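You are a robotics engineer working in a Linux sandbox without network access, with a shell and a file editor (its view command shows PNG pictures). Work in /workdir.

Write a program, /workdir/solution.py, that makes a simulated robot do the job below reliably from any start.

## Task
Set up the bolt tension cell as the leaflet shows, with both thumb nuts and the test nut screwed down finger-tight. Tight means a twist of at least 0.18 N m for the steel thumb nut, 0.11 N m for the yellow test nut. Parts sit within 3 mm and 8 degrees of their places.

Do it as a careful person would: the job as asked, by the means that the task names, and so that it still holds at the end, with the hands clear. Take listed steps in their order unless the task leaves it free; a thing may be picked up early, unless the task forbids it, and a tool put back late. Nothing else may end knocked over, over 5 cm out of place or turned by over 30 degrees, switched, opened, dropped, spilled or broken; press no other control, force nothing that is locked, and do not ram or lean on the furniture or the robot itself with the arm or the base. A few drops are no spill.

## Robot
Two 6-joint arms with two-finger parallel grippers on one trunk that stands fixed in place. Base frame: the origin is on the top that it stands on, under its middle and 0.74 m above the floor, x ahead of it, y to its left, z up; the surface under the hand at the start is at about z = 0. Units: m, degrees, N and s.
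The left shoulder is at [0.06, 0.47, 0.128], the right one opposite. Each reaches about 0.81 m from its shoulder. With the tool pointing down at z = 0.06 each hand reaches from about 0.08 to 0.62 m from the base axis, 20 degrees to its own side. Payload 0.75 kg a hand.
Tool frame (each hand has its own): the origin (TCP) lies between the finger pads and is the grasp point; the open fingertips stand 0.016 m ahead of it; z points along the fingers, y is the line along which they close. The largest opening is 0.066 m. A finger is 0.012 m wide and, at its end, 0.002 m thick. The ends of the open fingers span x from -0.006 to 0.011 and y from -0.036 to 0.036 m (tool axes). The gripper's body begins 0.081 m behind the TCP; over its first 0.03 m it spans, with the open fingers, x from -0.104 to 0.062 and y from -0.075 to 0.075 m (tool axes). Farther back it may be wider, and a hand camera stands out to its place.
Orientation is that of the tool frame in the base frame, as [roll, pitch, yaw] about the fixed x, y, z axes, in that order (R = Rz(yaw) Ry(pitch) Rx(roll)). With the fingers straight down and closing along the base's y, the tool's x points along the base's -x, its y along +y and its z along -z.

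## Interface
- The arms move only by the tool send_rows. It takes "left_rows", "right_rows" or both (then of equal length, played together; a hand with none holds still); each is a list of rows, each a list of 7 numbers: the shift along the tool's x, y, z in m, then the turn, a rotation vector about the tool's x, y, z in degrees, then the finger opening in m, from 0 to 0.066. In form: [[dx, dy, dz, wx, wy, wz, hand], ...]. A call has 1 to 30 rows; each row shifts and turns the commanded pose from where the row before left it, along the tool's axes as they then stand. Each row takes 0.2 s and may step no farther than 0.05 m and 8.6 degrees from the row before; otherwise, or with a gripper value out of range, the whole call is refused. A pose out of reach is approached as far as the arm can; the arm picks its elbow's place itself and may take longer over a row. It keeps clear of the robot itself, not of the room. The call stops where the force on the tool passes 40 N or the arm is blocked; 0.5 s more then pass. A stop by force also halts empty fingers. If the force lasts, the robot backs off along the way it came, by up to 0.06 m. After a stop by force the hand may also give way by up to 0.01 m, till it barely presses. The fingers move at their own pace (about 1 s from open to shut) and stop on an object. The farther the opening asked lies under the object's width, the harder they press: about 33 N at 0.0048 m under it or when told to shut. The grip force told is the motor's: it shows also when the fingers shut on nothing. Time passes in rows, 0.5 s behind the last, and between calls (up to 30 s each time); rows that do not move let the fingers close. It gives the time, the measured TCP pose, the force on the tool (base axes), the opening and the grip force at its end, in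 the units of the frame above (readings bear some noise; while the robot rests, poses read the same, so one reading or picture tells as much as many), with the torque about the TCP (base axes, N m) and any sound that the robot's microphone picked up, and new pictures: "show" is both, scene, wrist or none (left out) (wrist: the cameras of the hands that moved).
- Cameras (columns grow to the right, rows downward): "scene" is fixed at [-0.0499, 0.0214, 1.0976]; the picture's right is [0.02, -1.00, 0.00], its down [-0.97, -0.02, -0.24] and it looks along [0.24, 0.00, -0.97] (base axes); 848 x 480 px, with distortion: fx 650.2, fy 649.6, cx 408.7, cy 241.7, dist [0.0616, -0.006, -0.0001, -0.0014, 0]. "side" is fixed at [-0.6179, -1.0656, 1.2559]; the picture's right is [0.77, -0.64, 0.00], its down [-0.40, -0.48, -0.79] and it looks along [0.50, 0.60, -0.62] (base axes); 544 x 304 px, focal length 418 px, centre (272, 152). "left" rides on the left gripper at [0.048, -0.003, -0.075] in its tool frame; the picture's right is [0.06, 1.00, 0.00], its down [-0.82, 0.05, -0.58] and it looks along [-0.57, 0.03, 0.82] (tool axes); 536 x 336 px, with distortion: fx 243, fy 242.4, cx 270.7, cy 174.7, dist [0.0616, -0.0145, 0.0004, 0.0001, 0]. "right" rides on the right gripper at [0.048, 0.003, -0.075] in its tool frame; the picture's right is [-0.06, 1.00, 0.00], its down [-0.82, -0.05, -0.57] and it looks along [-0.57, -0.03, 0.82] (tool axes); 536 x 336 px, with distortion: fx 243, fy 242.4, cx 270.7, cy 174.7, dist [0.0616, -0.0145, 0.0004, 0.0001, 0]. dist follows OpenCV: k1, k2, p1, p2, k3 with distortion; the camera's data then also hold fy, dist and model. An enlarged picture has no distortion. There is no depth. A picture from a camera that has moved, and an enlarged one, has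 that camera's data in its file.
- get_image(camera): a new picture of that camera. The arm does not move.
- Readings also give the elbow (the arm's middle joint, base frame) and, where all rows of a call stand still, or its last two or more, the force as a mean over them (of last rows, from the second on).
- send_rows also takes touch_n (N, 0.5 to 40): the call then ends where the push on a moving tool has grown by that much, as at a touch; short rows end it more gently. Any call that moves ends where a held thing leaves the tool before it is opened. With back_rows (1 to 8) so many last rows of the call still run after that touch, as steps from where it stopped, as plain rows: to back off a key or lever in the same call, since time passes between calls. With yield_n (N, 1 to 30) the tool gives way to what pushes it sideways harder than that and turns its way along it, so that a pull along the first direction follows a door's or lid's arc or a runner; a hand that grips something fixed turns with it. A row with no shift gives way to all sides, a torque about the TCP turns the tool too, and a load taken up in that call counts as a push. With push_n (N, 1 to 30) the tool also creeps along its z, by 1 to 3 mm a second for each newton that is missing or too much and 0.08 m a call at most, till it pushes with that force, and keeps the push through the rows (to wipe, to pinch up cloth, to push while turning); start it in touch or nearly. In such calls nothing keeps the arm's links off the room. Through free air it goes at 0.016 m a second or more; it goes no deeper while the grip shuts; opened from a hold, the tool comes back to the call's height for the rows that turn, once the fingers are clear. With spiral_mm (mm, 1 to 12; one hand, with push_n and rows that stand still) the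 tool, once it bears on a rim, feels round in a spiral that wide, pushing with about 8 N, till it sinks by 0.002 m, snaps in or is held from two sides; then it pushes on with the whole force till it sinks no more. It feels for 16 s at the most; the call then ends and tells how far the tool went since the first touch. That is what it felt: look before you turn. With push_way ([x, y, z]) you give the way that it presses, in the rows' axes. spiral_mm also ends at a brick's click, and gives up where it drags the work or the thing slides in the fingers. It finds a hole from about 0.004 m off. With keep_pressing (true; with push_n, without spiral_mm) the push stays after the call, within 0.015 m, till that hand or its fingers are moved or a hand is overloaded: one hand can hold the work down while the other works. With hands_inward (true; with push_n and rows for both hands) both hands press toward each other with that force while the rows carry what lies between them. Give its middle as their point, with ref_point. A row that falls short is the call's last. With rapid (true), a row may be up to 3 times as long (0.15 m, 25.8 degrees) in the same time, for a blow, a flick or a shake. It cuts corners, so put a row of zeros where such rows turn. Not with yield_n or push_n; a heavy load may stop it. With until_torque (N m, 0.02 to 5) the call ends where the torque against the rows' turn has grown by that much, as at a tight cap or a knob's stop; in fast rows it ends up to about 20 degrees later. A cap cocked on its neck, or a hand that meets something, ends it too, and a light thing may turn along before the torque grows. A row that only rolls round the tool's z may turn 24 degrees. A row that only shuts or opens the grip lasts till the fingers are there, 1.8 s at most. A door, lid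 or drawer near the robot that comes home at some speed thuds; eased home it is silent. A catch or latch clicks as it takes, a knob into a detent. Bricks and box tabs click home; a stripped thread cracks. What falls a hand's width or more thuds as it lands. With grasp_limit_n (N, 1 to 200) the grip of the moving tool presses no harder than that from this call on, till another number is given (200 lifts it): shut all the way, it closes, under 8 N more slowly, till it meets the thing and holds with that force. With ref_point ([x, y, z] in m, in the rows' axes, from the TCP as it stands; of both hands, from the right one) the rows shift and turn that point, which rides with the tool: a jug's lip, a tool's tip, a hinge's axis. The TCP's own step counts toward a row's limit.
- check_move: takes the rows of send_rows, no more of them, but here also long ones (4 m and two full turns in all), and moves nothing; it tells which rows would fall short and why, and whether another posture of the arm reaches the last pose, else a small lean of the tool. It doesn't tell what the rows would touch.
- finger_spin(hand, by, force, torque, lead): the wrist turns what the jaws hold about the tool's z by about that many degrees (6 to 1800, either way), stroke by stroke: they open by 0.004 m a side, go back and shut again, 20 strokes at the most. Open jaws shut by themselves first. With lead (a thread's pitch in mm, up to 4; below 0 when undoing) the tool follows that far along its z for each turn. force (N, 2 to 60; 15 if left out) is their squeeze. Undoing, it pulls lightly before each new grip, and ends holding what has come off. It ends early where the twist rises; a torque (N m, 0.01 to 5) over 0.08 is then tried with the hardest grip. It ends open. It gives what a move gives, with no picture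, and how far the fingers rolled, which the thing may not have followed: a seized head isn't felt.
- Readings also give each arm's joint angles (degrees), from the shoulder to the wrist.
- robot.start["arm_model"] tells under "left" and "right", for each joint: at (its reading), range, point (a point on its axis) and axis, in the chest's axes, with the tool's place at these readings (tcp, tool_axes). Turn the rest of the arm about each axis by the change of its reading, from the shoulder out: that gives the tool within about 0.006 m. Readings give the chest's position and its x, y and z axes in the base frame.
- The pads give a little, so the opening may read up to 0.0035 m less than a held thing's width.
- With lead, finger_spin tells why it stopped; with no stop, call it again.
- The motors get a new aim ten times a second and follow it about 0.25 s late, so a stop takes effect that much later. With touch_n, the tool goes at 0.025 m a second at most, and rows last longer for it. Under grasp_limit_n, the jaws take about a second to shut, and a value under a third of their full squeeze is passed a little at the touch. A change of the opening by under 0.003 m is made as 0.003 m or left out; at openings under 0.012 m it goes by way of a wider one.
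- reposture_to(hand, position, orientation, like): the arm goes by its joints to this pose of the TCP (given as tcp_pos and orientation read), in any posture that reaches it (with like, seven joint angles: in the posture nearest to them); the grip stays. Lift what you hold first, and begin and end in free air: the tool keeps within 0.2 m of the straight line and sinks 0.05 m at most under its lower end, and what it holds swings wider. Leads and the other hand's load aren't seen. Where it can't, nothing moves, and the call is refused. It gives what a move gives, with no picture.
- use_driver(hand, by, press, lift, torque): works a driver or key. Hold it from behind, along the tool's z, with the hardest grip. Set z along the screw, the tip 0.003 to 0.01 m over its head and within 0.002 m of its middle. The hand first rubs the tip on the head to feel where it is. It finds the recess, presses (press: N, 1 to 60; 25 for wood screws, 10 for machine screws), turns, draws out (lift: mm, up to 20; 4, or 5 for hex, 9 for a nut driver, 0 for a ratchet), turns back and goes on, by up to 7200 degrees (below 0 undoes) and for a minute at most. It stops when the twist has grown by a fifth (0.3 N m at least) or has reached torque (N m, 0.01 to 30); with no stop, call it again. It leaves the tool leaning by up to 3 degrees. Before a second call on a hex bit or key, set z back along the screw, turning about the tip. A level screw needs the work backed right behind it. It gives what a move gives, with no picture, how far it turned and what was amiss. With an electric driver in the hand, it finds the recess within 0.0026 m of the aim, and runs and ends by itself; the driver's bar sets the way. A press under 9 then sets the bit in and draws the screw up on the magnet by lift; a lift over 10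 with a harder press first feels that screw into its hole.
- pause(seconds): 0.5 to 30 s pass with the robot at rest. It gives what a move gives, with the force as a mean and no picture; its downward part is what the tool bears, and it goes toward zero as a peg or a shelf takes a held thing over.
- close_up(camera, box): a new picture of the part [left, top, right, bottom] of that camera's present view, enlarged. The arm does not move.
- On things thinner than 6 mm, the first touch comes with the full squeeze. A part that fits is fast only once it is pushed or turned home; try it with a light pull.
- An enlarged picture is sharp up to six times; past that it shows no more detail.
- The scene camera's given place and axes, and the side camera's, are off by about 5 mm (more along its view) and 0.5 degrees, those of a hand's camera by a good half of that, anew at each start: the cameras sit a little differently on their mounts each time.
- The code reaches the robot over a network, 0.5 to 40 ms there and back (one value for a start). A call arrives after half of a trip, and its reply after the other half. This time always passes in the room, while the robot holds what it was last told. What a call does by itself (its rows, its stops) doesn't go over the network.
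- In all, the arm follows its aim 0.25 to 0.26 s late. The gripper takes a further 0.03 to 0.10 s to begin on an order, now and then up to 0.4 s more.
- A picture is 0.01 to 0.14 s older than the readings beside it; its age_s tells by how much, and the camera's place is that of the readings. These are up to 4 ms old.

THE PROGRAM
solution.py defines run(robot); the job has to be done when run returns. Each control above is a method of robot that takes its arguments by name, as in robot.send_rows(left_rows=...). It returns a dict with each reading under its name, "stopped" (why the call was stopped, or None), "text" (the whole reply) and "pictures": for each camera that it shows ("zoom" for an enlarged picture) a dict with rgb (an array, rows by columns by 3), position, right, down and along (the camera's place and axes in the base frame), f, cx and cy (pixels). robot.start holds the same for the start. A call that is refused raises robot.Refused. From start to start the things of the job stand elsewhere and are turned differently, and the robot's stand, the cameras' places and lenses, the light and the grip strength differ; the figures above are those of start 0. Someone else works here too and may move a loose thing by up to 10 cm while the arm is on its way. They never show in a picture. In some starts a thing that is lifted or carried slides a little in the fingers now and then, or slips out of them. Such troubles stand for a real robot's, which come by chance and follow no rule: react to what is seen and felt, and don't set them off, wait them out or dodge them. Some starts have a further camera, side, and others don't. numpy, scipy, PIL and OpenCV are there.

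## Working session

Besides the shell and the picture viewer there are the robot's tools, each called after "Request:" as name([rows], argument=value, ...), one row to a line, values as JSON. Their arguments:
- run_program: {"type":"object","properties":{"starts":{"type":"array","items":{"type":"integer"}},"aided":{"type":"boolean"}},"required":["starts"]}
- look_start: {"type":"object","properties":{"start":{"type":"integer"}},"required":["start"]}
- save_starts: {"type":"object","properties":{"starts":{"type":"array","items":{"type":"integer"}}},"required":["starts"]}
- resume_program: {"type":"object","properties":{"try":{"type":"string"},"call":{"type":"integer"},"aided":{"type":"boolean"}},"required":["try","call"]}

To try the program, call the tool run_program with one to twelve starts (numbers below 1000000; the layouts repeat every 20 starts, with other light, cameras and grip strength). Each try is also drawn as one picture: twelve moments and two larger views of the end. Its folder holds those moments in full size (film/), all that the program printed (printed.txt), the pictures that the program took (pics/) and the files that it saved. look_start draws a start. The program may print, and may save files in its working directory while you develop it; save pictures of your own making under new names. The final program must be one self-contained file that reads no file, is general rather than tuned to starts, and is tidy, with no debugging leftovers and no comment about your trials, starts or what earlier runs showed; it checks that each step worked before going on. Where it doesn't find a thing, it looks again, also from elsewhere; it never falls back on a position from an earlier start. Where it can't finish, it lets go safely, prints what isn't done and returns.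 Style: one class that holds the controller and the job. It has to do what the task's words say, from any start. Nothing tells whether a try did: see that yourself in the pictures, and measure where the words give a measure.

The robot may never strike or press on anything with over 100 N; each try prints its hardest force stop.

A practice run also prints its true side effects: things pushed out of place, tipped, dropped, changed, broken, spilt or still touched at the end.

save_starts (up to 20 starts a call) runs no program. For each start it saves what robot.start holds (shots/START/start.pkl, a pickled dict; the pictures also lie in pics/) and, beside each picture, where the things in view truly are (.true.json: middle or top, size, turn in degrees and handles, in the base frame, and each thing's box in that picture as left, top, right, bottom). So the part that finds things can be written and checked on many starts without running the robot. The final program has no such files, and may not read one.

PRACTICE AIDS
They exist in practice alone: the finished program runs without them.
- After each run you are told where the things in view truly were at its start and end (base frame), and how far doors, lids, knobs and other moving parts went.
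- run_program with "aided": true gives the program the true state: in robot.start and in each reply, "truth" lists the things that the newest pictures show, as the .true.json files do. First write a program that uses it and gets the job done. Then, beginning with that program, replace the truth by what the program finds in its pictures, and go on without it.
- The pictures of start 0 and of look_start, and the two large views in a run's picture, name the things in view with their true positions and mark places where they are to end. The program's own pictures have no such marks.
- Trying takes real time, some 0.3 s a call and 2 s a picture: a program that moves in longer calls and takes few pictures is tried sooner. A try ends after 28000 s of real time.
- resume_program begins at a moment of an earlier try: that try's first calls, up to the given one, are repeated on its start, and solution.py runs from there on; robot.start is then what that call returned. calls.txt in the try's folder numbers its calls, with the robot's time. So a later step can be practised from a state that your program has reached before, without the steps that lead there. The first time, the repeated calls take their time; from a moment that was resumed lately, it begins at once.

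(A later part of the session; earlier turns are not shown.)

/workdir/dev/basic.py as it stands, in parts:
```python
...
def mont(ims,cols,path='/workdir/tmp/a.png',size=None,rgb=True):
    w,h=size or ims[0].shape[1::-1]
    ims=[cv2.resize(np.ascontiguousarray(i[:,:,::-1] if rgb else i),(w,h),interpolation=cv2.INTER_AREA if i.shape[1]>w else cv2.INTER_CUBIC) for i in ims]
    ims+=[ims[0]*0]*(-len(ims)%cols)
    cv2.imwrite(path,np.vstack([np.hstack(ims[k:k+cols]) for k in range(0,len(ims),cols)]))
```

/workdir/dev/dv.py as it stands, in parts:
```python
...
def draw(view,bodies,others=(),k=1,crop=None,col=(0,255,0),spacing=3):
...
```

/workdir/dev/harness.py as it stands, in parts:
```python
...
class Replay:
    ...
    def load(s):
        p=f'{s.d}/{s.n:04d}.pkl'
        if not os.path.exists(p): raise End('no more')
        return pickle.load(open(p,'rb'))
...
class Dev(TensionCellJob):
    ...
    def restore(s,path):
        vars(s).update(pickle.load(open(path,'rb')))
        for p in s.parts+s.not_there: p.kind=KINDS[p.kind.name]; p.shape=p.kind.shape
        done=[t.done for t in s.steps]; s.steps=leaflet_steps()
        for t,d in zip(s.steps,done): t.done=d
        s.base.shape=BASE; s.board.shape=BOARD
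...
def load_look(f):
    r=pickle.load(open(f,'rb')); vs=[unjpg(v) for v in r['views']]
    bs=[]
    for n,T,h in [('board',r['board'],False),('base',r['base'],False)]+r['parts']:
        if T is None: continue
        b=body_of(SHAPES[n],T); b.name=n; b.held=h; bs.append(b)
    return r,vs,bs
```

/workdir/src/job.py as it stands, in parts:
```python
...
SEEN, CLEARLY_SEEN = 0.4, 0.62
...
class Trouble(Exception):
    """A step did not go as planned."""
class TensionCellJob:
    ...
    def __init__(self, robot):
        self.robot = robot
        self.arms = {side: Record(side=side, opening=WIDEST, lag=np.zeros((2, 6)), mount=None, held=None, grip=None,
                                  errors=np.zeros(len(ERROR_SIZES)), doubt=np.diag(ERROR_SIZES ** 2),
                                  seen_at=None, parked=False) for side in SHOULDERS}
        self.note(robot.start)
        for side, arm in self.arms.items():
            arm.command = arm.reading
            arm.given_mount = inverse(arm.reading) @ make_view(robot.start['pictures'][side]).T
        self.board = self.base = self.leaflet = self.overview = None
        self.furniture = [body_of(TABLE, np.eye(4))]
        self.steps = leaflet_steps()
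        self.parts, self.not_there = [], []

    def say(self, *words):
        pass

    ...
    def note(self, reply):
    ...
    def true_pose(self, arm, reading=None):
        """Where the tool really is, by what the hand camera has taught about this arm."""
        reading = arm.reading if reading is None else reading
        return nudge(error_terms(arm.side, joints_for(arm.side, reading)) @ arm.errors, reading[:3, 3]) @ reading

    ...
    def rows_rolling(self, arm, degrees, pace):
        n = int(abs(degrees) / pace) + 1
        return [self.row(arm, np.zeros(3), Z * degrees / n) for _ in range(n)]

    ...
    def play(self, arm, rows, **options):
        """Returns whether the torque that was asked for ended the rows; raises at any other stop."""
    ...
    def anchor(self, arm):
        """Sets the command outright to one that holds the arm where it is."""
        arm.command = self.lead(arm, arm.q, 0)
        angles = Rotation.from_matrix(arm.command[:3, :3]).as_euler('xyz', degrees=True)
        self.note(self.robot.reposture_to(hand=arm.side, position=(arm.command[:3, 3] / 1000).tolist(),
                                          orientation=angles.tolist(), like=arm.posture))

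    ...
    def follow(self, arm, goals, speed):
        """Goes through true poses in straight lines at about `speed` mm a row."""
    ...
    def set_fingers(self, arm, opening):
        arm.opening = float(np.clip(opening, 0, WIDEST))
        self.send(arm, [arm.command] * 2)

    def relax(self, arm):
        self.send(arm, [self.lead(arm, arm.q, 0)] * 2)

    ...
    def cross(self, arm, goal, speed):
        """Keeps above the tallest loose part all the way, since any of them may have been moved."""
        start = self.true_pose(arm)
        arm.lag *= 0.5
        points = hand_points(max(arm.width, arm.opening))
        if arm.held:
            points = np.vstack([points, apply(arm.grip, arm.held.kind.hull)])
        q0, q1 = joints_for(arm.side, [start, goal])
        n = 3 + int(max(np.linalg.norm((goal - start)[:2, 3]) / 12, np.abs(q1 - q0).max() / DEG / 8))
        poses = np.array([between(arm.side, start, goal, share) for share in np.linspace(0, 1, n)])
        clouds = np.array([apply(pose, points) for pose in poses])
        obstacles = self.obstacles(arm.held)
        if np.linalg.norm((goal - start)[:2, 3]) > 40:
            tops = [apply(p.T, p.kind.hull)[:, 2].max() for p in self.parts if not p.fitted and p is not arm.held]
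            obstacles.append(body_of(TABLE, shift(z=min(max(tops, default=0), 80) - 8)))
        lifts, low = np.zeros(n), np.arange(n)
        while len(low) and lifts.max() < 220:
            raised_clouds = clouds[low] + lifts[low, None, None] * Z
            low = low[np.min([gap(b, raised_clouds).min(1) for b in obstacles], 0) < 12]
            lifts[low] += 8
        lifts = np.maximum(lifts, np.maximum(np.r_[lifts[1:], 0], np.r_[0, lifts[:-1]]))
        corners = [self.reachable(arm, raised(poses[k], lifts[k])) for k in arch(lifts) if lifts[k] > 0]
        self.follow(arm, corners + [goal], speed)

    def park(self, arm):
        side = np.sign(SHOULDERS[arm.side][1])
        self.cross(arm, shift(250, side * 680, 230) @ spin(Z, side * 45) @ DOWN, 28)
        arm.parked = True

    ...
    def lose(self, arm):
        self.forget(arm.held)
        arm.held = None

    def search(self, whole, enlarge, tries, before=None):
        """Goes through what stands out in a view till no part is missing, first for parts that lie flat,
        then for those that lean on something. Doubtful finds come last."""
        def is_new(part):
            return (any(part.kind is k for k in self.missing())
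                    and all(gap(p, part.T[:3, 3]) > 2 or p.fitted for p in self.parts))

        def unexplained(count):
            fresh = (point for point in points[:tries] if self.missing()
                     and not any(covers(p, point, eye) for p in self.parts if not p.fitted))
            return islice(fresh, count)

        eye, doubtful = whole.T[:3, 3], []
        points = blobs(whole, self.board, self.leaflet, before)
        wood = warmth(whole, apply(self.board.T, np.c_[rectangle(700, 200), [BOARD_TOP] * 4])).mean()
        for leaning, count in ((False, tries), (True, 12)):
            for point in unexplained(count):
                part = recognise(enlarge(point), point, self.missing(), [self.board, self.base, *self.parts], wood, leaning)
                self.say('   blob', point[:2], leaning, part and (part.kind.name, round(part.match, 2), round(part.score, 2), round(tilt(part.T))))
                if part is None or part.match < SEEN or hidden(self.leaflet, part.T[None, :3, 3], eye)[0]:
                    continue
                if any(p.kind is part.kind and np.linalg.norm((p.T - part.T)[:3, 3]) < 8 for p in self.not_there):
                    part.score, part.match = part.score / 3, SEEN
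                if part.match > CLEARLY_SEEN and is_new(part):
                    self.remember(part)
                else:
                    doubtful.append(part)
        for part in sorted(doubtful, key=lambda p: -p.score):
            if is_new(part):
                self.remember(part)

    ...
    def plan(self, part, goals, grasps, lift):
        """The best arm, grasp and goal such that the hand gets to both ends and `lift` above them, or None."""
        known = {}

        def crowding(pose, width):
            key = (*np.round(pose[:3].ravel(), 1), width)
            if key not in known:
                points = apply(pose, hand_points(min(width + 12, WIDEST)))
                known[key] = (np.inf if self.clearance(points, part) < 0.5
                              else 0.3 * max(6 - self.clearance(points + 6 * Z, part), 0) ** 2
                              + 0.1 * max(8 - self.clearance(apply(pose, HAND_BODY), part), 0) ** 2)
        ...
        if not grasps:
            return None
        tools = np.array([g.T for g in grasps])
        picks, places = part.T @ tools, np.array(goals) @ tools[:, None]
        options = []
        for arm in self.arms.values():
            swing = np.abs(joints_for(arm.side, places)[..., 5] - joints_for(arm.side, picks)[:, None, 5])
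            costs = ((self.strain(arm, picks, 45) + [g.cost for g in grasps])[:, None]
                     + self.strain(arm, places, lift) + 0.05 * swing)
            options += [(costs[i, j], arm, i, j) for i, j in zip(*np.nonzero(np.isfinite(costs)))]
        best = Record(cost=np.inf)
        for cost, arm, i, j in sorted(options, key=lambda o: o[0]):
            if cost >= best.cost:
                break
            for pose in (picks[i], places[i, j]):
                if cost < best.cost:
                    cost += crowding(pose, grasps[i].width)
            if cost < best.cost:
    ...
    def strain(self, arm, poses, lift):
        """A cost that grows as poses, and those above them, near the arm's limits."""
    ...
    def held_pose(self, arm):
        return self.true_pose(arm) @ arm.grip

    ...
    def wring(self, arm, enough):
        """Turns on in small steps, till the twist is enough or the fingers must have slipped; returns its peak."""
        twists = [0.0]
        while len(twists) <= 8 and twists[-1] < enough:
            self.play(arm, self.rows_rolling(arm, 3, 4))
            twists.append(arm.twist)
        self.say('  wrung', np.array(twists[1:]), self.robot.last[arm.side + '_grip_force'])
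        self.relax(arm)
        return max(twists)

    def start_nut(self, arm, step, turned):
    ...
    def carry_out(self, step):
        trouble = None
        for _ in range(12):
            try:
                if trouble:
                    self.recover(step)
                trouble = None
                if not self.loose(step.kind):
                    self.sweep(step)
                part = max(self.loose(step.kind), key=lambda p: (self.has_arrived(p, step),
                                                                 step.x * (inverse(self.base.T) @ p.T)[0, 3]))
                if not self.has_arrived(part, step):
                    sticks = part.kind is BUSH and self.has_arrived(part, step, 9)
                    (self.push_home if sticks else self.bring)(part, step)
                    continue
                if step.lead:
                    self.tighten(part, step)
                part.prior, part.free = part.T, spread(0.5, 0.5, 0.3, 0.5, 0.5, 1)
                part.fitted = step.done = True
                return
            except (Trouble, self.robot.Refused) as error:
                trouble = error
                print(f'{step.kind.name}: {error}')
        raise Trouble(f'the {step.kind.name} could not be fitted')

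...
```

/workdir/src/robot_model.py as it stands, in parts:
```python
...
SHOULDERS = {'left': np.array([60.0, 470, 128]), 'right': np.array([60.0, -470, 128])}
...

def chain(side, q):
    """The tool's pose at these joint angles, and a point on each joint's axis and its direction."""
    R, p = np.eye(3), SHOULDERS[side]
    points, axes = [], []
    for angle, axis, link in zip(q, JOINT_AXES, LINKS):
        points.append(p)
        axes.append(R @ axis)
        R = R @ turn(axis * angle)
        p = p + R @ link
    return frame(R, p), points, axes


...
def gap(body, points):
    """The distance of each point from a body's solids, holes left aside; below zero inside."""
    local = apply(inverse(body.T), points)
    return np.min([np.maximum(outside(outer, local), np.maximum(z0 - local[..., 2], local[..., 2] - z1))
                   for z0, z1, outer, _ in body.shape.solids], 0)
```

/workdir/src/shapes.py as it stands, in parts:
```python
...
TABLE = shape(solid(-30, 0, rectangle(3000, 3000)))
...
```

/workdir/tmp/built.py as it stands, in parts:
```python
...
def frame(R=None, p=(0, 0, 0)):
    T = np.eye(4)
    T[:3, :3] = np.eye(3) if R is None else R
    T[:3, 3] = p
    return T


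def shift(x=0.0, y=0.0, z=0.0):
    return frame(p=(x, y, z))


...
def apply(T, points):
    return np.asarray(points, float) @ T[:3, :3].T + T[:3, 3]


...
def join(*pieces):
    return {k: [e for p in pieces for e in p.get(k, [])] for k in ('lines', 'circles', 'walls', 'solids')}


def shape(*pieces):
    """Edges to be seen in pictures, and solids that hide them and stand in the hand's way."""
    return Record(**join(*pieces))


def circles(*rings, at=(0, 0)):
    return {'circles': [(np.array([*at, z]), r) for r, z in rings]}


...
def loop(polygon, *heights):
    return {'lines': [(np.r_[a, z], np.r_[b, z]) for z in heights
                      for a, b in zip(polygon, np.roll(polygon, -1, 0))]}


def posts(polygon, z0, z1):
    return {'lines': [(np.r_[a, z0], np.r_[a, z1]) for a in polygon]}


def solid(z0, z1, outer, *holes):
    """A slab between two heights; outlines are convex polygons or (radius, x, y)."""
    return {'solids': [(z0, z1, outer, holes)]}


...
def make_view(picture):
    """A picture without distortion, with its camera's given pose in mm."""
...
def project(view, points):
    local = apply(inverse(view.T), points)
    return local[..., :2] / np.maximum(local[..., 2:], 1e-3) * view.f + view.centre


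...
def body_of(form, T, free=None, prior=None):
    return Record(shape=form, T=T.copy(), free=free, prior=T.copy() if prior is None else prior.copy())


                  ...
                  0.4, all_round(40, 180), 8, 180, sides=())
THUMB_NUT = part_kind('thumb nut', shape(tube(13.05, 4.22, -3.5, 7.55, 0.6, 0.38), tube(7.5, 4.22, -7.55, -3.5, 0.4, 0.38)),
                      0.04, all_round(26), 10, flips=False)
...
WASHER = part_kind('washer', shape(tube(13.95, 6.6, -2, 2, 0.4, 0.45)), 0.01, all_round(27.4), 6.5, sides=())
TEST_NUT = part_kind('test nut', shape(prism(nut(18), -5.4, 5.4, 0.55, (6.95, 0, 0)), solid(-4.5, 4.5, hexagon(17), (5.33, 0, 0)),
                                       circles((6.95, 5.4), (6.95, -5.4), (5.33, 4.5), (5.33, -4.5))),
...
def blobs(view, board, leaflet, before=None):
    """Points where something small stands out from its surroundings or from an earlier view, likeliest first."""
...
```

```bash
cd /workdir; for s in 41 43 44 48 49 55 57 59; do echo "== $s"; head -8 runs/017_start$s/printed.txt | cut -c1-200; done; for s in 60 62 65 66 70 71 73 78 79; do echo "== $s"; grep -h "  held" runs/020_start$s/say.txt | sed 's/[][]/ /g' | awk '{m=sqrt($4*$4+$6*$6); r=sqrt($8*$8); if (m>1.5||r>4||$3<0.55) print}'; grep -h "  inspect" runs/020_start$s/say.txt | sed 's/[][]/ /g; s/thumb nut/thumb/; s/test nut/test/' | awk '{m=sqrt($5*$5+$6*$6+$7*$7); if (m>2||$4<0.55) print}'; done
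```

```text
== 41
The cell is built and its three nuts are tight.
== 43
thumb nut: the left arm stopped: stopped in row 21 (left hand): the force on the tool passed its limit at 42 N (the readings are from after the stop); the commanded pose is now the measured one
thumb nut: the left arm stopped: stopped in row 2 (left hand): the held thing left the tool; the commanded pose is now the measured one
thumb nut: the left arm stopped: stopped in row 16 (left hand): the held thing left the tool; the commanded pose is now the measured one
thumb nut: the left arm stopped: stopped in row 23 (left hand): the held thing left the tool; the commanded pose is now the measured one
thumb nut: the thumb nut is not where it was expected
thumb nut: no arm can take the thumb nut where it is
thumb nut: no arm can take the thumb nut where it is
thumb nut: no arm can take the thumb nut where it is
== 44
thumb nut: the thumb nut is not where it was expected
bush: the bush does not go home
bush: a pose is out of the left arm's reach
bush: a pose is out of the left arm's reach
bush: a pose is out of the left arm's reach
bush: a pose is out of the left arm's reach
bush: a pose is out of the left arm's reach
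bush: the bush does not go home
== 48
thumb nut: the left arm stopped: stopped in row 27 (left hand): the held thing left the tool; the commanded pose is now the measured one
thumb nut: the thumb nut is not where it was expected
thumb nut: the thumb nut is not where it was expected
thumb nut: a pose is out of the right arm's reach
thumb nut: a pose is out of the right arm's reach
thumb nut: a pose is out of the right arm's reach
thumb nut: a pose is out of the right arm's reach
thumb nut: the thumb nut is not where it was expected
== 49
ring: the left arm stopped: stopped in row 13 (left hand): the held thing left the tool; the commanded pose is now the measured one
plate: the right arm stopped: stopped in row 7 (right hand): the held thing left the tool; the commanded pose is now the measured one
thumb nut: the left arm stopped: stopped in row 11 (left hand): the held thing left the tool; the commanded pose is now the measured one
thumb nut: the left arm stopped: stopped in row 18 (left hand): the held thing left the tool; the commanded pose is now the measured one
thumb nut: the left arm stopped: stopped in row 23 (left hand): the held thing left the tool; the commanded pose is now the measured one
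thumb nut: the thumb nut is not where it was expected
thumb nut: the thumb nut is not where it was expected
thumb nut: the left arm stopped: stopped in row 8 (left hand): the held thing left the tool; the commanded pose is now the measured one
== 55
plate: the right arm stopped: stopped in row 14 (right hand): the held thing left the tool; the commanded pose is now the measured one
plate: the right arm stopped: stopped in row 8 (right hand): the held thing left the tool; the commanded pose is now the measured one
bush: the bush does not go home
bush: the bush does not go home
bush: the right arm stopped: stopped in row 6 (right hand): the held thing left the tool; the commanded pose is now the measured one
The cell is built and its three nuts are tight.
== 57
thumb nut: the right arm stopped: stopped in row 9 (right hand): the held thing left the tool; the commanded pose is now the measured one
thumb nut: the right arm stopped: stopped in row 15 (right hand): the held thing left the tool; the commanded pose is now the measured one
thumb nut: the right arm stopped: stopped in row 12 (right hand): the held thing left the tool; the commanded pose is now the measured one
thumb nut: the right arm stopped: stopped in row 17 (right hand): the held thing left the tool; the commanded pose is now the measured one
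thumb nut: the right arm stopped: stopped in row 2 (right hand): the held thing left the tool; the commanded pose is now the measured one
thumb nut: the right arm stopped: stopped in row 17 (right hand): the held thing left the tool; the commanded pose is now the measured one
bush: the bush does not go home
test nut: the test nut sits askew in the fingers
== 59
thumb nut: the thumb nut is not where it was expected
thumb nut: the thumb nut is not where it was expected
thumb nut: no arm can take the thumb nut where it is
thumb nut: no arm can take the thumb nut where it is
thumb nut: no arm can take the thumb nut where it is
thumb nut: no arm can take the thumb nut where it is
thumb nut: no arm can take the thumb nut where it is
thumb nut: no arm can take the thumb nut where it is
== 60
 509    held 0.67  -0.83 -0.13  0.12  0.28 -6.15  0.11 
== 62
== 65
== 66
 551    held 0.67   0.39 -0.06  2.76  0.41  6.13  0.21 
== 70
 493    inspect bush 0.73   -0.68   0.91   2.01   1.01   0.38 -82.38 
== 71
== 73
 79    held 0.53   1.39  0.24 -1.94 -0.59  2.45 -0.19 
 83    held 0.63  -1.32 -0.23  1.8   0.46 -2.48  0.19 
 584    held 0.68  -0.79 -0.11  0.93  0.18 -5.7   0.07 
 647    inspect washer 0.6    -1.2    -1.72    5.46   -4.58   -3.38 -111.88 
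== 78
 81    held 0.67   0.13 -0.03  3.71 -0.1   1.02  0.24 
 89    held 0.59   1.5   0.02 -2.06  0.57  2.73  0.33 
 95    held 0.66  -1.48 -0.03  2.09 -0.39 -2.69 -0.29 
 274    held 0.66   0.25  0.03  1.56 -0.3   0.67  0.01 
 618    held 0.68  -0.43 -0.92  1.57  1.45  1.97  0.16 
== 79
 91    held 0.66   0.39 -0.02  2.29  0.4   1.54  0.29 
 120    held 0.68   0.69  0.03  1.43  0.13 -0.51 -0.64 
 599    held 0.69   1.1   0.08 -1.89 -0.42  5.02 -0.15 
 603    held 0.73  -1.37 -0.08  2.91  0.04 -2.01 -0.47 
 514    inspect bush 0.91    2.17  -0.58 -26.62   0.82   7.87  -0.25 
```

```bash
cd /workdir; cat > tmp/c4.py <<'E'
import pickle,sys,glob,numpy as np
for run in sorted(glob.glob('/workdir/runs/0*_start*')):
  prev=None
  for f in sorted(glob.glob(run+'/log/[0-9]*.pkl')):
    try: nm,k,r=pickle.load(open(f,'rb'))
    except Exception: continue
    if 'time' not in r: continue
    if r.get('stopped') and 'left the tool' in r['stopped'] and 'until_torque' not in k:
        side='left' if 'left_rows' in k else 'right'
        print(run[-11:],f[-8:-4],len(k[side+'_rows']),r['stopped'][:30],prev[side+'_tcp_pos'],prev[side+'_grip_width'],'->',r[side+'_tcp_pos'],r[side+'_grip_width'],[l for l in r['text'].split('\n') if 'sound' in l or 'hear' in l])
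    prev=r
E
./py tmp/c4.py; cat > tmp/c3.py <<'E'
from harness import *
import pickle
ims=[]
for st in (0,1,10,3):
    s=pickle.load(open(f'shots/{st}/start.pkl','rb')); v=make_view(s['pictures']['side'])
    bs=[body_of(shape(circles((100,0),(100,15),(65,15),(65,80),(50,150))),shift(60,y)) for y in (470,-470)]
    bs.append(body_of(shape(circles((50,0),(50,115)),circles((36,115),(36,200),at=(-16,0)),circles((50,200),(50,350),(50,500),at=(-65,0))),shift()))
    ims.append(draw(v,bs,k=2))
mont(ims,2)
E
./py tmp/c3.py
```

```text
008_start12 0285 8 stopped in row 6 (right hand): [0.2604, -0.2401, 0.052] 0.0168 -> [0.2611, -0.2406, 0.075] 0.0 []
017_start43 0452 2 stopped in row 2 (left hand):  [0.2993, 0.0175, 0.1075] 0.0147 -> [0.2965, 0.0181, 0.109] 0.0 []Traceback (most recent call last):
  File "/workdir/tmp/c4.py", line 10, in <module>
    print(run[-11:],f[-8:-4],len(k[side+'_rows']),r['stopped'][:30],prev[side+'_tcp_pos'],prev[side+'_grip_width'],'->',r[side+'_tcp_pos'],r[side+'_grip_width'],[l for l in r['text'].split('\n') if 'sound' in l or 'hear' in l])
                                 ~^^^^^^^^^^^^^^
KeyError: 'right_rows'
```

View /workdir/tmp/a.png

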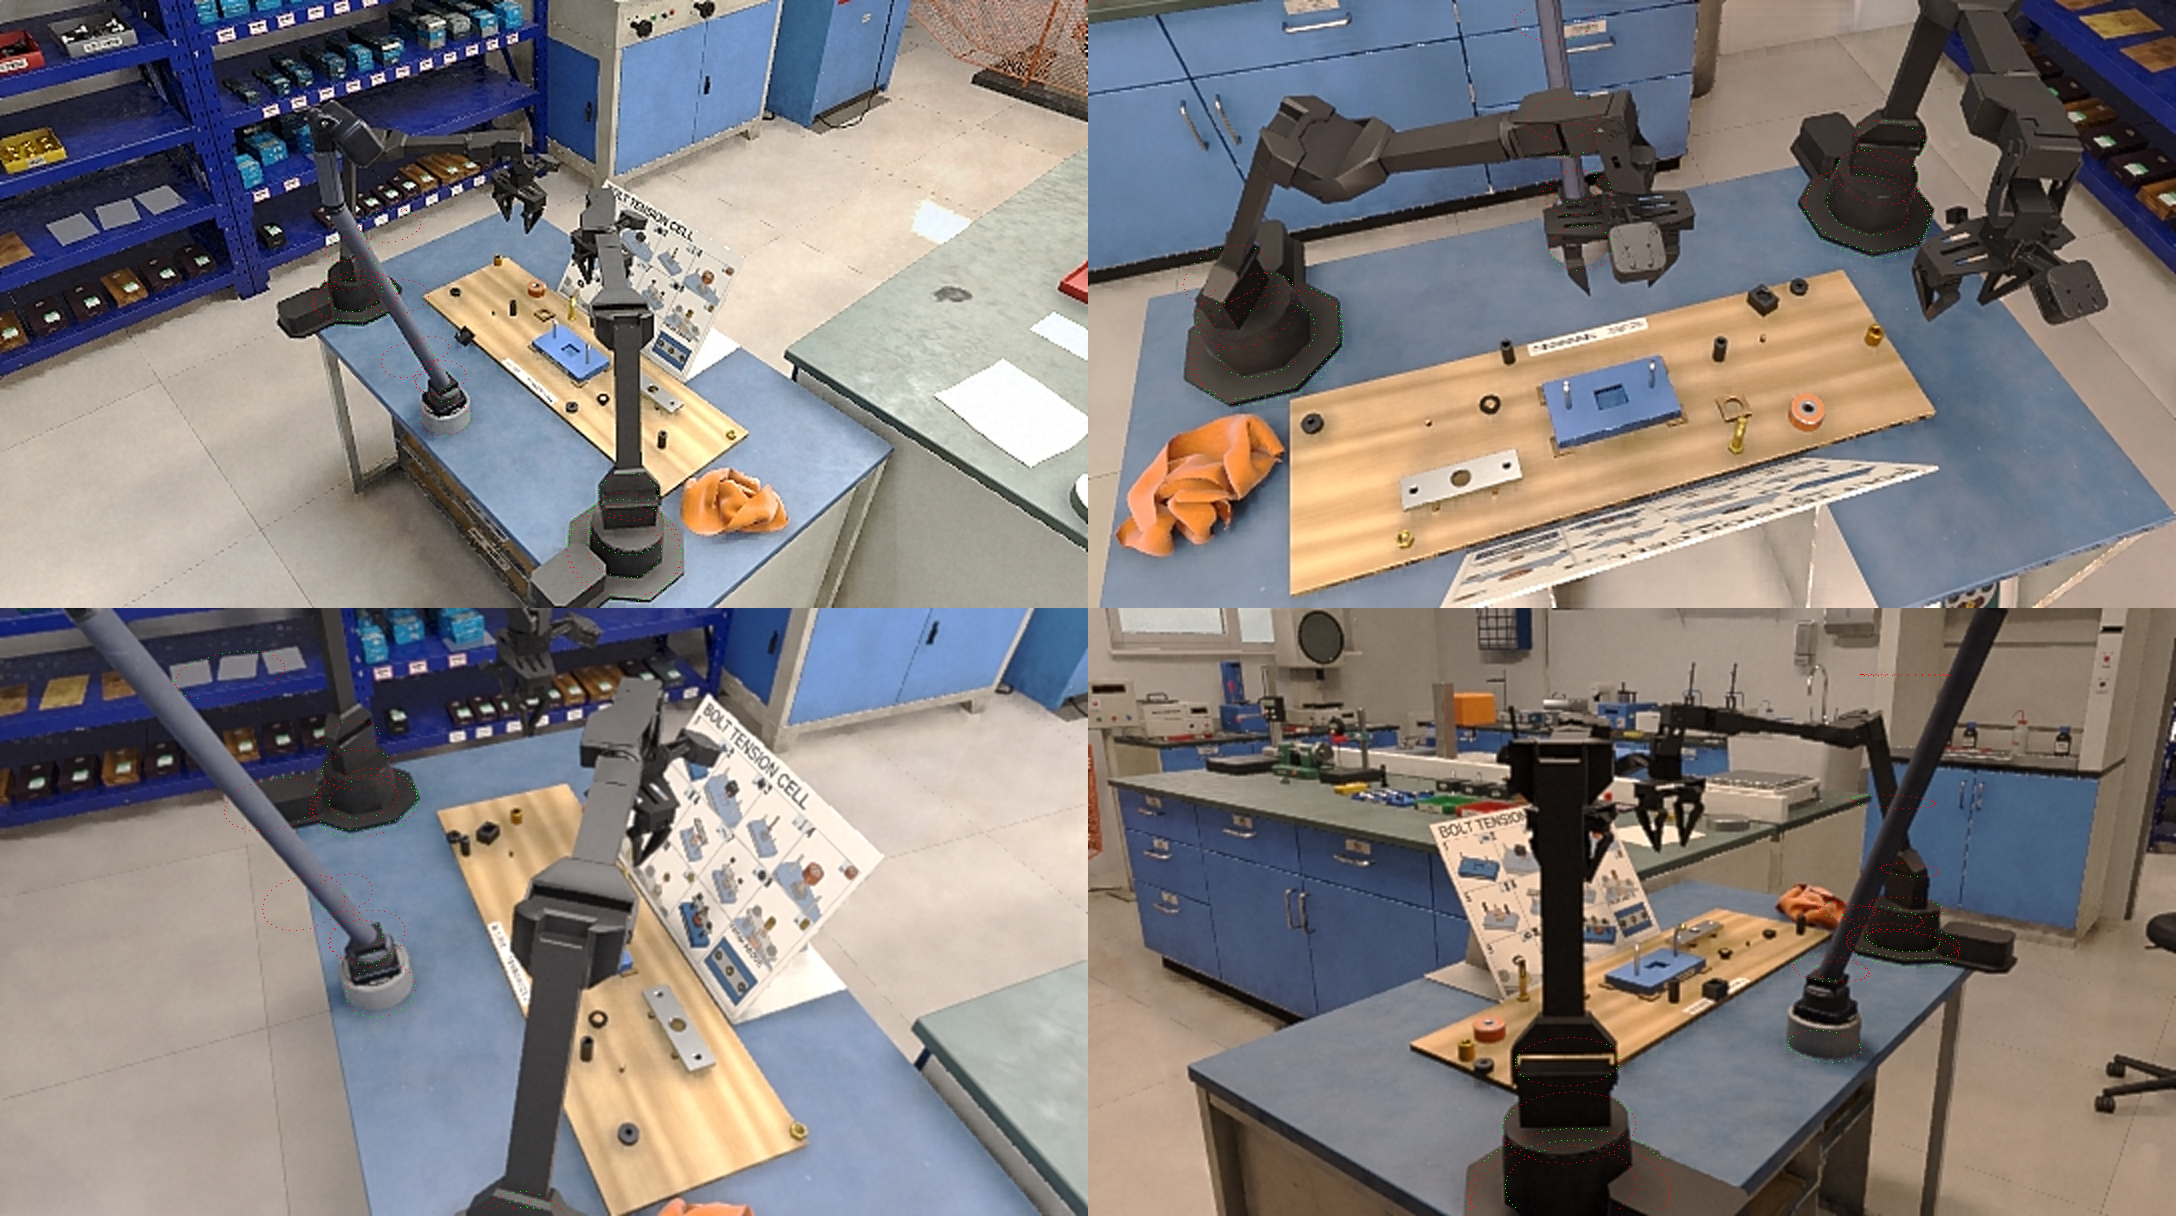

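```bash
cd /workdir; sed -i "s/and 'until_torque' not in k:/and 'until_torque' not in k and nm=='send_rows':/" tmp/c4.py; ./py tmp/c4.py; grep -n -B6 -A14 "recover" runs/017_start49/say.txt | grep -v "blob\|creep" | head -90 | cut -c1-190
```

```text
008_start12 0285 8 stopped in row 6 (right hand): [0.2604, -0.2401, 0.052] 0.0168 -> [0.2611, -0.2406, 0.075] 0.0 []
017_start43 0452 2 stopped in row 2 (left hand):  [0.2993, 0.0175, 0.1075] 0.0147 -> [0.2965, 0.0181, 0.109] 0.0 []
017_start49 0129 20 stopped in row 13 (left hand): [0.4026, 0.2883, 0.0581] 0.0428 -> [0.3348, 0.1249, 0.1446] 0.0 ['heard: thud']
017_start49 0239 24 stopped in row 7 (right hand): [0.3658, -0.1412, 0.0562] 0.04 -> [0.3504, -0.0823, 0.1185] 0.0 []
017_start49 0509 9 stopped in row 8 (left hand):  [0.3174, 0.1086, 0.1058] 0.0248 -> [0.3174, 0.1081, 0.1258] 0.0 []
017_start55 0300 24 stopped in row 14 (right hand) [0.3635, -0.2332, 0.0595] 0.0398 -> [0.3322, -0.1296, 0.1403] 0.0 []
017_start55 0327 9 stopped in row 8 (right hand): [0.3067, -0.0345, 0.1418] 0.0398 -> [0.3067, -0.0341, 0.1184] 0.0103 []
017_start55 0927 22 stopped in row 6 (right hand): [0.2317, -0.2437, 0.0656] 0.0209 -> [0.2555, -0.1793, 0.1053] 0.0 []
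017_start57 0598 2 stopped in row 2 (right hand): [0.3209, -0.0926, 0.1047] 0.0099 -> [0.3227, -0.093, 0.1056] 0.0 []
103-[124]  grasp miss [-0.97  0.03  0.08  0.07  0.15 -0.28]
104-[125]  width 42.8 43.4
105-[128]   held 0.81 [-0.02 -0.01  0.02 -0.04 -0.14  0.01]
106-[128]   look left 0.91 145 [-0.32 -0.22 -0.03 -0.03  0.06  0.03] [0.15 0.27 0.18 0.11 0.16 0.06]
107:[129] !! recover  stopped in row 13 (left hand): the held thing left the tool; the commanded pose is now the measured one
108:[129] == checkpoint recover t 242.3 cpu 78
109-[134] board [307.24  63.68   0.  ] (0.7682652224843045, 672)
110-[135]    still thumb nut 0.76
111-[136]    still sleeve 0.92
112-[137]    still bush 0.82
113-[138]    still thumb nut 0.66
114-[139]    still washer 0.92
115-[140]    still sleeve 0.91
116-[141]    still plate 0.93
117-[142]    still test nut 0.86
119-[143]  found ring [347.82 169.14  28.38] 8 0.79
120-[143] plan ring direct left 0.03 [-43.26  16.9  105.01  -7.53  53.34  24.79] [-58.78  27.75  80.53   0.    71.72  16.17] [306.98  63.38  59.1 ]
121-[146]   look left 0.85 2561 [-0.24  0.05  0.06  0.07 -0.03 -0.01] [0.07 0.04 0.07 0.03 0.04 0.02]
122-[146]   inspect ring 0.88 [ 0. -0. -0. -0. -0. -0.]
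--
206-[234]  grasp miss [-0.19 -0.16  0.02  0.07  0.08  0.45]
207-[235]  width 40.0 40
208-[238]   held 0.81 [-0.13 -0.04  0.11 -0.27 -0.11 -0.13]
209-[238]   look right 0.61 719 [-0.05 -0.04  0.3  -0.1  -0.02 -0.03] [0.15 0.11 0.12 0.03 0.07 0.04]
210:[239] !! recover  stopped in row 7 (right hand): the held thing left the tool; the commanded pose is now the measured one
211:[239] == checkpoint recover t 405.8 cpu 108
212-[244] board [304.27  61.8    0.  ] (0.7319817656320562, 672)
213-[245]    still thumb nut 0.76
214-[246]    still bush 0.83
215-[247]    still thumb nut 0.64
216-[248]    still washer 0.91
217-[249]    still test nut 0.87
221-[252]  found plate [ 351.13 -100.44   25.  ] 0 0.95
222-[252] plan plate direct right 2.07 [ 48.89  24.65  93.45   8.22  54.74 -46.58] [ 63.63  45.69  46.07   4.51  79.3  -26.92] [306.98  63.38  76.2 ]
223-[256]   look right 0.76 2245 [-0.16  0.07  0.01 -0.06 -0.04 -0.01] [0.13 0.2  0.12 0.03 0.06 0.04]
224-[256]   inspect plate 0.74 [-0.   -0.01  0.03  0.01  0.03  0.  ]
225-[259]   look right 0.73 2138 [ 0.04 -0.29 -0.13  0.02 -0.1   0.04] [0.12 0.22 0.11 0.03 0.06 0.04]
--
352-[411]  width 24.5 26
353:[413] !! recover  stopped in row 11 (left hand): the held thing left the tool; the commanded pose is now the measured one
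354:[413] == checkpoint recover t 682.3 cpu 142
355-[418] board [305.37  64.18   0.  ] (0.6782651172378058, 672)
356-[419]    still thumb nut 0.8
357-[420]    still bush 0.82
358-[421]    still thumb nut 0.66
359-[422]    still washer 0.91
360-[423]    still test nut 0.86
361-[427]   look left 0.78 2049 [ 0.07 -0.47 -0.05  0.04 -0.05  0.32] [0.06 0.06 0.07 0.03 0.04 0.04]
362-[427]   inspect thumb nut 0.68 [-0.01  0.04 -0.07  0.12 -0.01  0.02]
363-[430]   look left 0.77 1877 [-0.06 -0.26  0.07 -0.02 -0.24 -0.02] [0.06 0.06 0.06 0.03 0.04 0.04]
364-[430]   inspect thumb nut 0.64 [ 0.01 -0.01  0.01 -0.04 -0.07  0.02]
365-[430]  nut [-0.38 -0.02 -0.18]
367-[431]  width 24.5 26
368:[433] !! recover  stopped in row 18 (left hand): the held thing left the tool; the commanded pose is now the measured one
369:[433] == checkpoint recover t 715.5 cpu 147
370-[438] board [308.69  60.84   0.  ] (0.676371461959907, 672)
371-[439]    still thumb nut 0.78
372-[440]    still bush 0.82
373-[441]    still thumb nut 0.65
374-[442]    still washer 0.91
375-[443]    still test nut 0.85
376-[447]   look left 0.77 2011 [-1.61  1.   -0.48  0.    0.3   0.2 ] [0.06 0.05 0.07 0.03 0.03 0.04]
377-[447]   inspect thumb nut 0.67 [-0.01  0.06 -0.09  0.18 -0.02  0.03]
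378-[450]   look left 0.78 1865 [-0.46  0.51 -0.18 -0.1  -0.03 -0.01] [0.05 0.05 0.06 0.03 0.03 0.04]
379-[450]   inspect thumb nut 0.65 [-0.01  0.03 -0.04  0.06  0.02 -0.01]
380-[450]  nut [-0.09  0.44 -0.78]
383-[452]  width 24.8 26
384:[454] !! recover  stopped in row 23 (left hand): the held thing left the tool; the commanded pose is now the measured one
385:[454] == checkpoint recover t 752.1 cpu 153
386-[459] board [305.28  54.3    0.  ] (0.6683182830296149, 672)
387-[460]    still thumb nut 0.78
388-[461]    still bush 0.81
389-[462]    still thumb nut 0.04
390-[463]    still washer 0.92
391-[464]    still test nut 0.65
393-[465]  found thumb nut [157.16 -95.76  13.04] 90 0.66
394-[469]   look left 0.23 2098 [-1.56  0.41  0.83  0.09  1.33  0.38] [0.12 0.13 0.11 0.05 0.05 0.06]
395-[469]   inspect thumb nut 0.06 [ 0.48 -0.46  0.45  0.06  0.11 -0.04]
396:[469] !! recover  None
397:[469] == checkpoint recover t 773.4 cpu 157
398-[474]   look left 0.68 1425 [-6.55  1.96 -0.66  0.43  0.22  0.12] [0.11 0.1  0.1  0.04 0.04 0.04]
399-[474]   in the cell 0.73 [307.26 116.97  87.36]
400-[474]  found thumb nut [307.26 116.97  87.36] 12 0.73
401-[476] board [305.43  54.23   0.  ] (0.6669323521200078, 672)
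402-[477]    still bush 0.81
403-[478]    still washer 0.91
404-[479]    still test nut 0.87
405-[480]    still thumb nut 0.67
406-[481]    still thumb nut 0.78
407-[481] plan thumb nut direct left 0.01 [-57.48  25.1   80.09   5.04  85.7    9.13] [-54.92  17.13  91.4   -0.    71.47   5.03] [306.93 118.38  88.75]
```

```bash
cd /workdir; cp -r src src_old3; python3 - <<'E'
p='src/robot_model.py'; s=open(p).read()
s=s.replace('''

def chain(side, q):''','''
# The camera's mast, which leans back, and the arms' pedestals.
STAND = shape(solid(0, 115, (50, 0, 0)), solid(115, 200, (36, -16, 0)), solid(200, 500, (50, -65, 0)),
              *[solid(0, top, (r, x, y)) for x, y, _ in SHOULDERS.values() for r, top in ((105, 15), (66, 150))])


def chain(side, q):''',1)
open(p,'w').write(s)
p='src/job.py'; s=open(p).read()
s=s.replace('''        self.furniture = [body_of(TABLE, np.eye(4))]
''','''        self.stand = body_of(STAND, np.eye(4))
        self.furniture = [body_of(TABLE, np.eye(4)), self.stand]
''')
s=s.replace('''        self.parts, self.not_there = [], []
''','''        self.parts, self.not_there = [], []
        self.setbacks, self.chance = 0, np.random.default_rng(0)
''')
s=s.replace('''        self.follow(arm, corners + [goal], speed)
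''','''        self.follow(arm, corners + [goal], speed)
        if np.linalg.norm((self.true_pose(arm) - goal)[:3, 3]) > 15:
            raise Trouble(f'something holds the {arm.side} arm up')
''')
s=s.replace('''    def search(self, whole, enlarge, tries, before=None):''','''    def is_behind_robot(self, point, eye):
        sight = np.linspace(point, eye, 60)
        joints = [[*chain(arm.side, arm.q)[1], arm.reading[:3, 3]] for arm in self.arms.values() if arm.parked]
        links = np.vstack([np.linspace(points[:-1], points[1:], 12).reshape(-1, 3) for points in joints])
        return gap(self.stand, sight).min() < 3 or np.linalg.norm(sight[:, None] - links, axis=2).min() < 55

    def search(self, whole, enlarge, tries, before=None):''')
s=s.replace('''        points = blobs(whole, self.board, self.leaflet, before)
''','''        points = [p for p in blobs(whole, self.board, self.leaflet, before) if not self.is_behind_robot(p, eye)]
''')
s=s.replace('''                if any(p.kind is part.kind and np.linalg.norm((p.T - part.T)[:3, 3]) < 8 for p in self.not_there):
                    part.score, part.match = part.score / 3, SEEN
                if part.match > CLEARLY_SEEN and is_new(part):
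''','''                misses = sum(p.kind is part.kind and np.linalg.norm((p.T - part.T)[:3, 3]) < 12 for p in self.not_there)
                part.score /= 1 + misses
                if part.match > CLEARLY_SEEN + 0.08 * misses and is_new(part):
''')
s=s.replace('''                     + self.strain(arm, places, lift) + 0.05 * swing)
''','''                     + self.strain(arm, places, lift) + 0.05 * swing + self.setbacks * self.chance.random((len(grasps), 1)))
''')
s=s.replace('''        """The best arm, grasp and goal such that the hand gets to both ends and `lift` above them, or None."""''',
'''        """The best arm, grasp and goal such that the hand gets to both ends and `lift` above them, or None.
        After setbacks chance has a say, so that what has failed is not simply repeated."""''')
s=s.replace('''        trouble = None
        for _ in range(12):
            try:''','''        trouble, self.setbacks = None, 0
        for _ in range(16):
            try:''')
s=s.replace('''                trouble = error
''','''                trouble, self.setbacks = error, self.setbacks + 1
''')
s=s.replace('''        """Turns on in small steps, till the twist is enough or the fingers must have slipped; returns its peak."""
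        twists = [0.0]
        while len(twists) <= 8 and twists[-1] < enough:
            self.play(arm, self.rows_rolling(arm, 3, 4))
            twists.append(arm.twist)
        self.say('  wrung', np.array(twists[1:]), self.robot.last[arm.side + '_grip_force'])
        self.relax(arm)
        return max(twists)
''','''        """Turns on in small steps, till the twist is enough or the fingers must have slipped.
        Returns the twist's peak, as a mean of two readings."""
        last = peak = 0.0
        for _ in range(9):
            self.play(arm, self.rows_rolling(arm, 3, 4))
            last, peak = arm.twist, max(peak, (last + arm.twist) / 2)
            self.say('  wrung', round(last, 2), round(peak, 3), self.robot.last[arm.side + '_grip_force'])
            if peak > enough:
                break
        self.relax(arm)
        return peak
''')
open(p,'w').write(s)
E
cat > dev/drop.py <<'E'
"""stress test: lets parts fall at random moments of the carry; nuts are started but not tightened"""
from harness import *
class Drop(Dev):
    rate=0.5; per_kind=1
    def __init__(s,robot):
        super().__init__(robot); s.rng=np.random.default_rng(int(os.getcwd().split('start')[-1])); s.fell={}; s.armed=False
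    def travel(s,arm,goal,speed=22):
        for other in s.arms.values():
            if other is not arm and not other.parked: s.park(other)
        s.armed=arm.held is not None and s.fell.get(arm.held.kind.name,0)<s.per_kind and s.rng.random()<s.rate
        super().travel(arm,goal,speed)
    def send(s,arm,commands):
        if not s.armed: return super().send(arm,commands)
        s.armed=False; k=1+int(s.rng.random()*len(commands))
        super().send(arm,commands[:k]); name=arm.held.kind.name; s.fell[name]=s.fell.get(name,0)+1
        s.say('## DROP',name,s.held_pose(arm)[:3,3],k,len(commands))
        s.set_fingers(arm,arm.width+6); s.lose(arm); s.set_fingers(arm,0); s.anchor(arm)
        raise Trouble('dropped on purpose')
    def tighten(s,nut,step): pass
def main(robot):
    j=Drop(robot)
    try: j.run()
    except Exception:
        j.say(traceback.format_exc()); raise
    finally: j.say('END t',robot.last.get('time'),'cpu %.0f'%time.process_time())
E
./py tmp/t7.py 38 39 29 35 28; cat > tmp/t9.py <<'E'
from harness import *
run='020_start69'
r=Replay(run); j=Dev(r); st=pickle.load(open(f'/workdir/runs/{run}/log/state_0518.pkl','rb')); j.restore(f'/workdir/runs/{run}/log/state_0518.pkl')
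for side,arm in j.arms.items():
    arm.parked=True
j.note(pickle.load(open(f'/workdir/runs/{run}/log/0522.pkl','rb'))[2])
_,(whole,),_=load_look(f'/workdir/runs/{run}/log/look_0523.pkl')
P=blobs(whole,j.board,j.leaflet,None); im=whole.rgb.copy()
for p in P[:150]:
    cv2.circle(im,tuple(project(whole,p).astype(int).tolist()),3,(255,0,0) if j.is_behind_robot(p,whole.T[:3,3]) else (0,255,0),-1)
mont([im],1)
E
./py tmp/t9.py
```

```text
start 38 [306.99 -36.05]
   ring      direct left 2.1 [449.03 216.24  18.58] 24 -> [306.99 -36.05  59.  ] tool tilt 26 20 gc 1.2 clr [9, 36] 0.2s
   test nut  MOVE right 12.4 [ 451.16 -299.31    9.  ] 90 -> [201.99 -36.14  21.4 ] tool tilt 35 55 gc 8.8 clr [14, 11] 1.6s
start 39 [309.93 -83.59]
   thumb nut MOVE left 0.0 [267.07 241.78  19.55] 0 -> [204.8    6.25  23.55] tool tilt 0 0 gc 0.0 clr [85, 10] 0.8s
   bush      MOVE left 3.3 [472.43 248.    11.12] 90 -> [204.76  36.25  28.  ] tool tilt 40 50 gc 2.8 clr [26, 9] 1.6s
   test nut  MOVE right 10.5 [ 450.86 -386.95    9.  ] 90 -> [204.89 -53.75  21.4 ] tool tilt 35 55 gc 8.8 clr [20, 12] 0.9s
start 29 [312.56  65.43]
   !! the thumb nut cannot be taken where it seems to be
   test nut  MOVE right 3.4 [ 395.68 -348.87    5.4 ] 0 -> [207.77 -24.81  21.4 ] tool tilt 0 0 gc 0.0 clr [70, 17] 1.8s
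start 35 [313.16 -33.42]
   holder    MOVE left 3.9 [157.07 197.11  14.  ] 90 -> [327.73 176.61  28.  ] tool tilt 40 50 gc 2.8 clr [17, 12] 0.5s
start 28 [313.87 -41.67]
   sleeve    MOVE left 3.5 [161.65  90.17   8.96] 90 -> [240.7  139.08  34.5 ] tool tilt 35 55 gc 2.8 clr [16, 8] 1.3s
```

View /workdir/tmp/a.png

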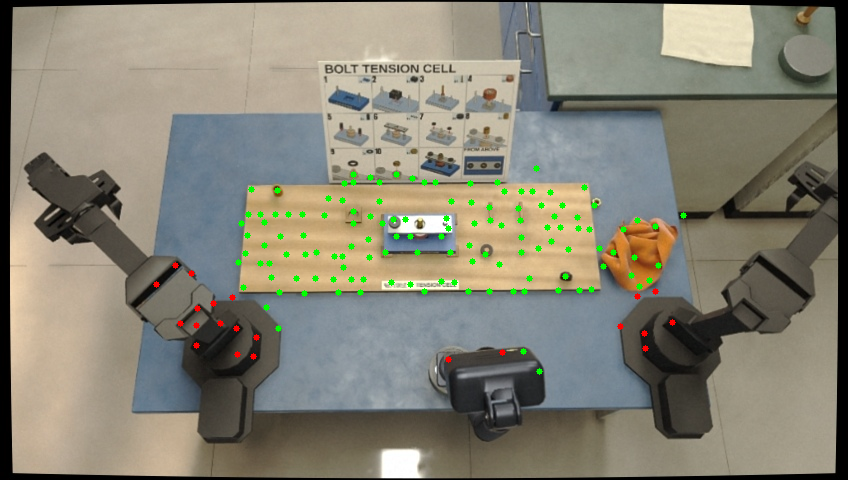

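```bash
cd /workdir; cat > tmp/c5.py <<'E'
from harness import *
import pickle
ims=[]
def boxs(x0,x1,y,z0,z1):
    P=np.array([[x1,y],[x0,y],[x0,-y],[x1,-y]],float); return join(loop(P,z0,z1),posts(P,z0,z1))
form=shape(boxs(-32,32,75,-111,-81),boxs(-104,-32,32,-125,-81))
for st,cam,side in ((1,'side','right'),(11,'side','right'),(10,'side','right'),(3,'side','left'),(7,'side','right'),(13,'side','left'),(10,'scene','right'),(5,'scene','left'),(11,'scene','right')):
    s=pickle.load(open(f'shots/{st}/start.pkl','rb')); v=make_view(s['pictures'][cam])
    T=frame(Rotation.from_euler('xyz',s[side+'_orientation'],degrees=True).as_matrix(),1000*np.array(s[side+'_tcp_pos']))
    c=project(v,apply(T,[-10,0,-100])); r=int(150*v.f/np.linalg.norm(T[:3,3]-v.T[:3,3]))
    k=250/r; M=np.float32([[k,0,250-k*c[0]],[0,k,250-k*c[1]]]); im=cv2.warpAffine(v.rgb,M,(500,500),flags=cv2.INTER_CUBIC)
    im=(255*(im/255)**0.6).astype(np.uint8)
    for a,b in form.lines:
        p=(project(v,apply(T,[a,b]))-c)*k+250; cv2.line(im,tuple(p[0].astype(int).tolist()),tuple(p[1].astype(int).tolist()),(255,0,0),1)
    p=(project(v,apply(T,[[0,33,16],[0,-33,16],[48,0,-75]]))-c)*k+250
    for q in p: cv2.circle(im,tuple(q.astype(int).tolist()),3,(0,255,0),-1)
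    ims.append(im)
mont(ims,3)
E
./py tmp/c5.py
```

```text
(no output)
```

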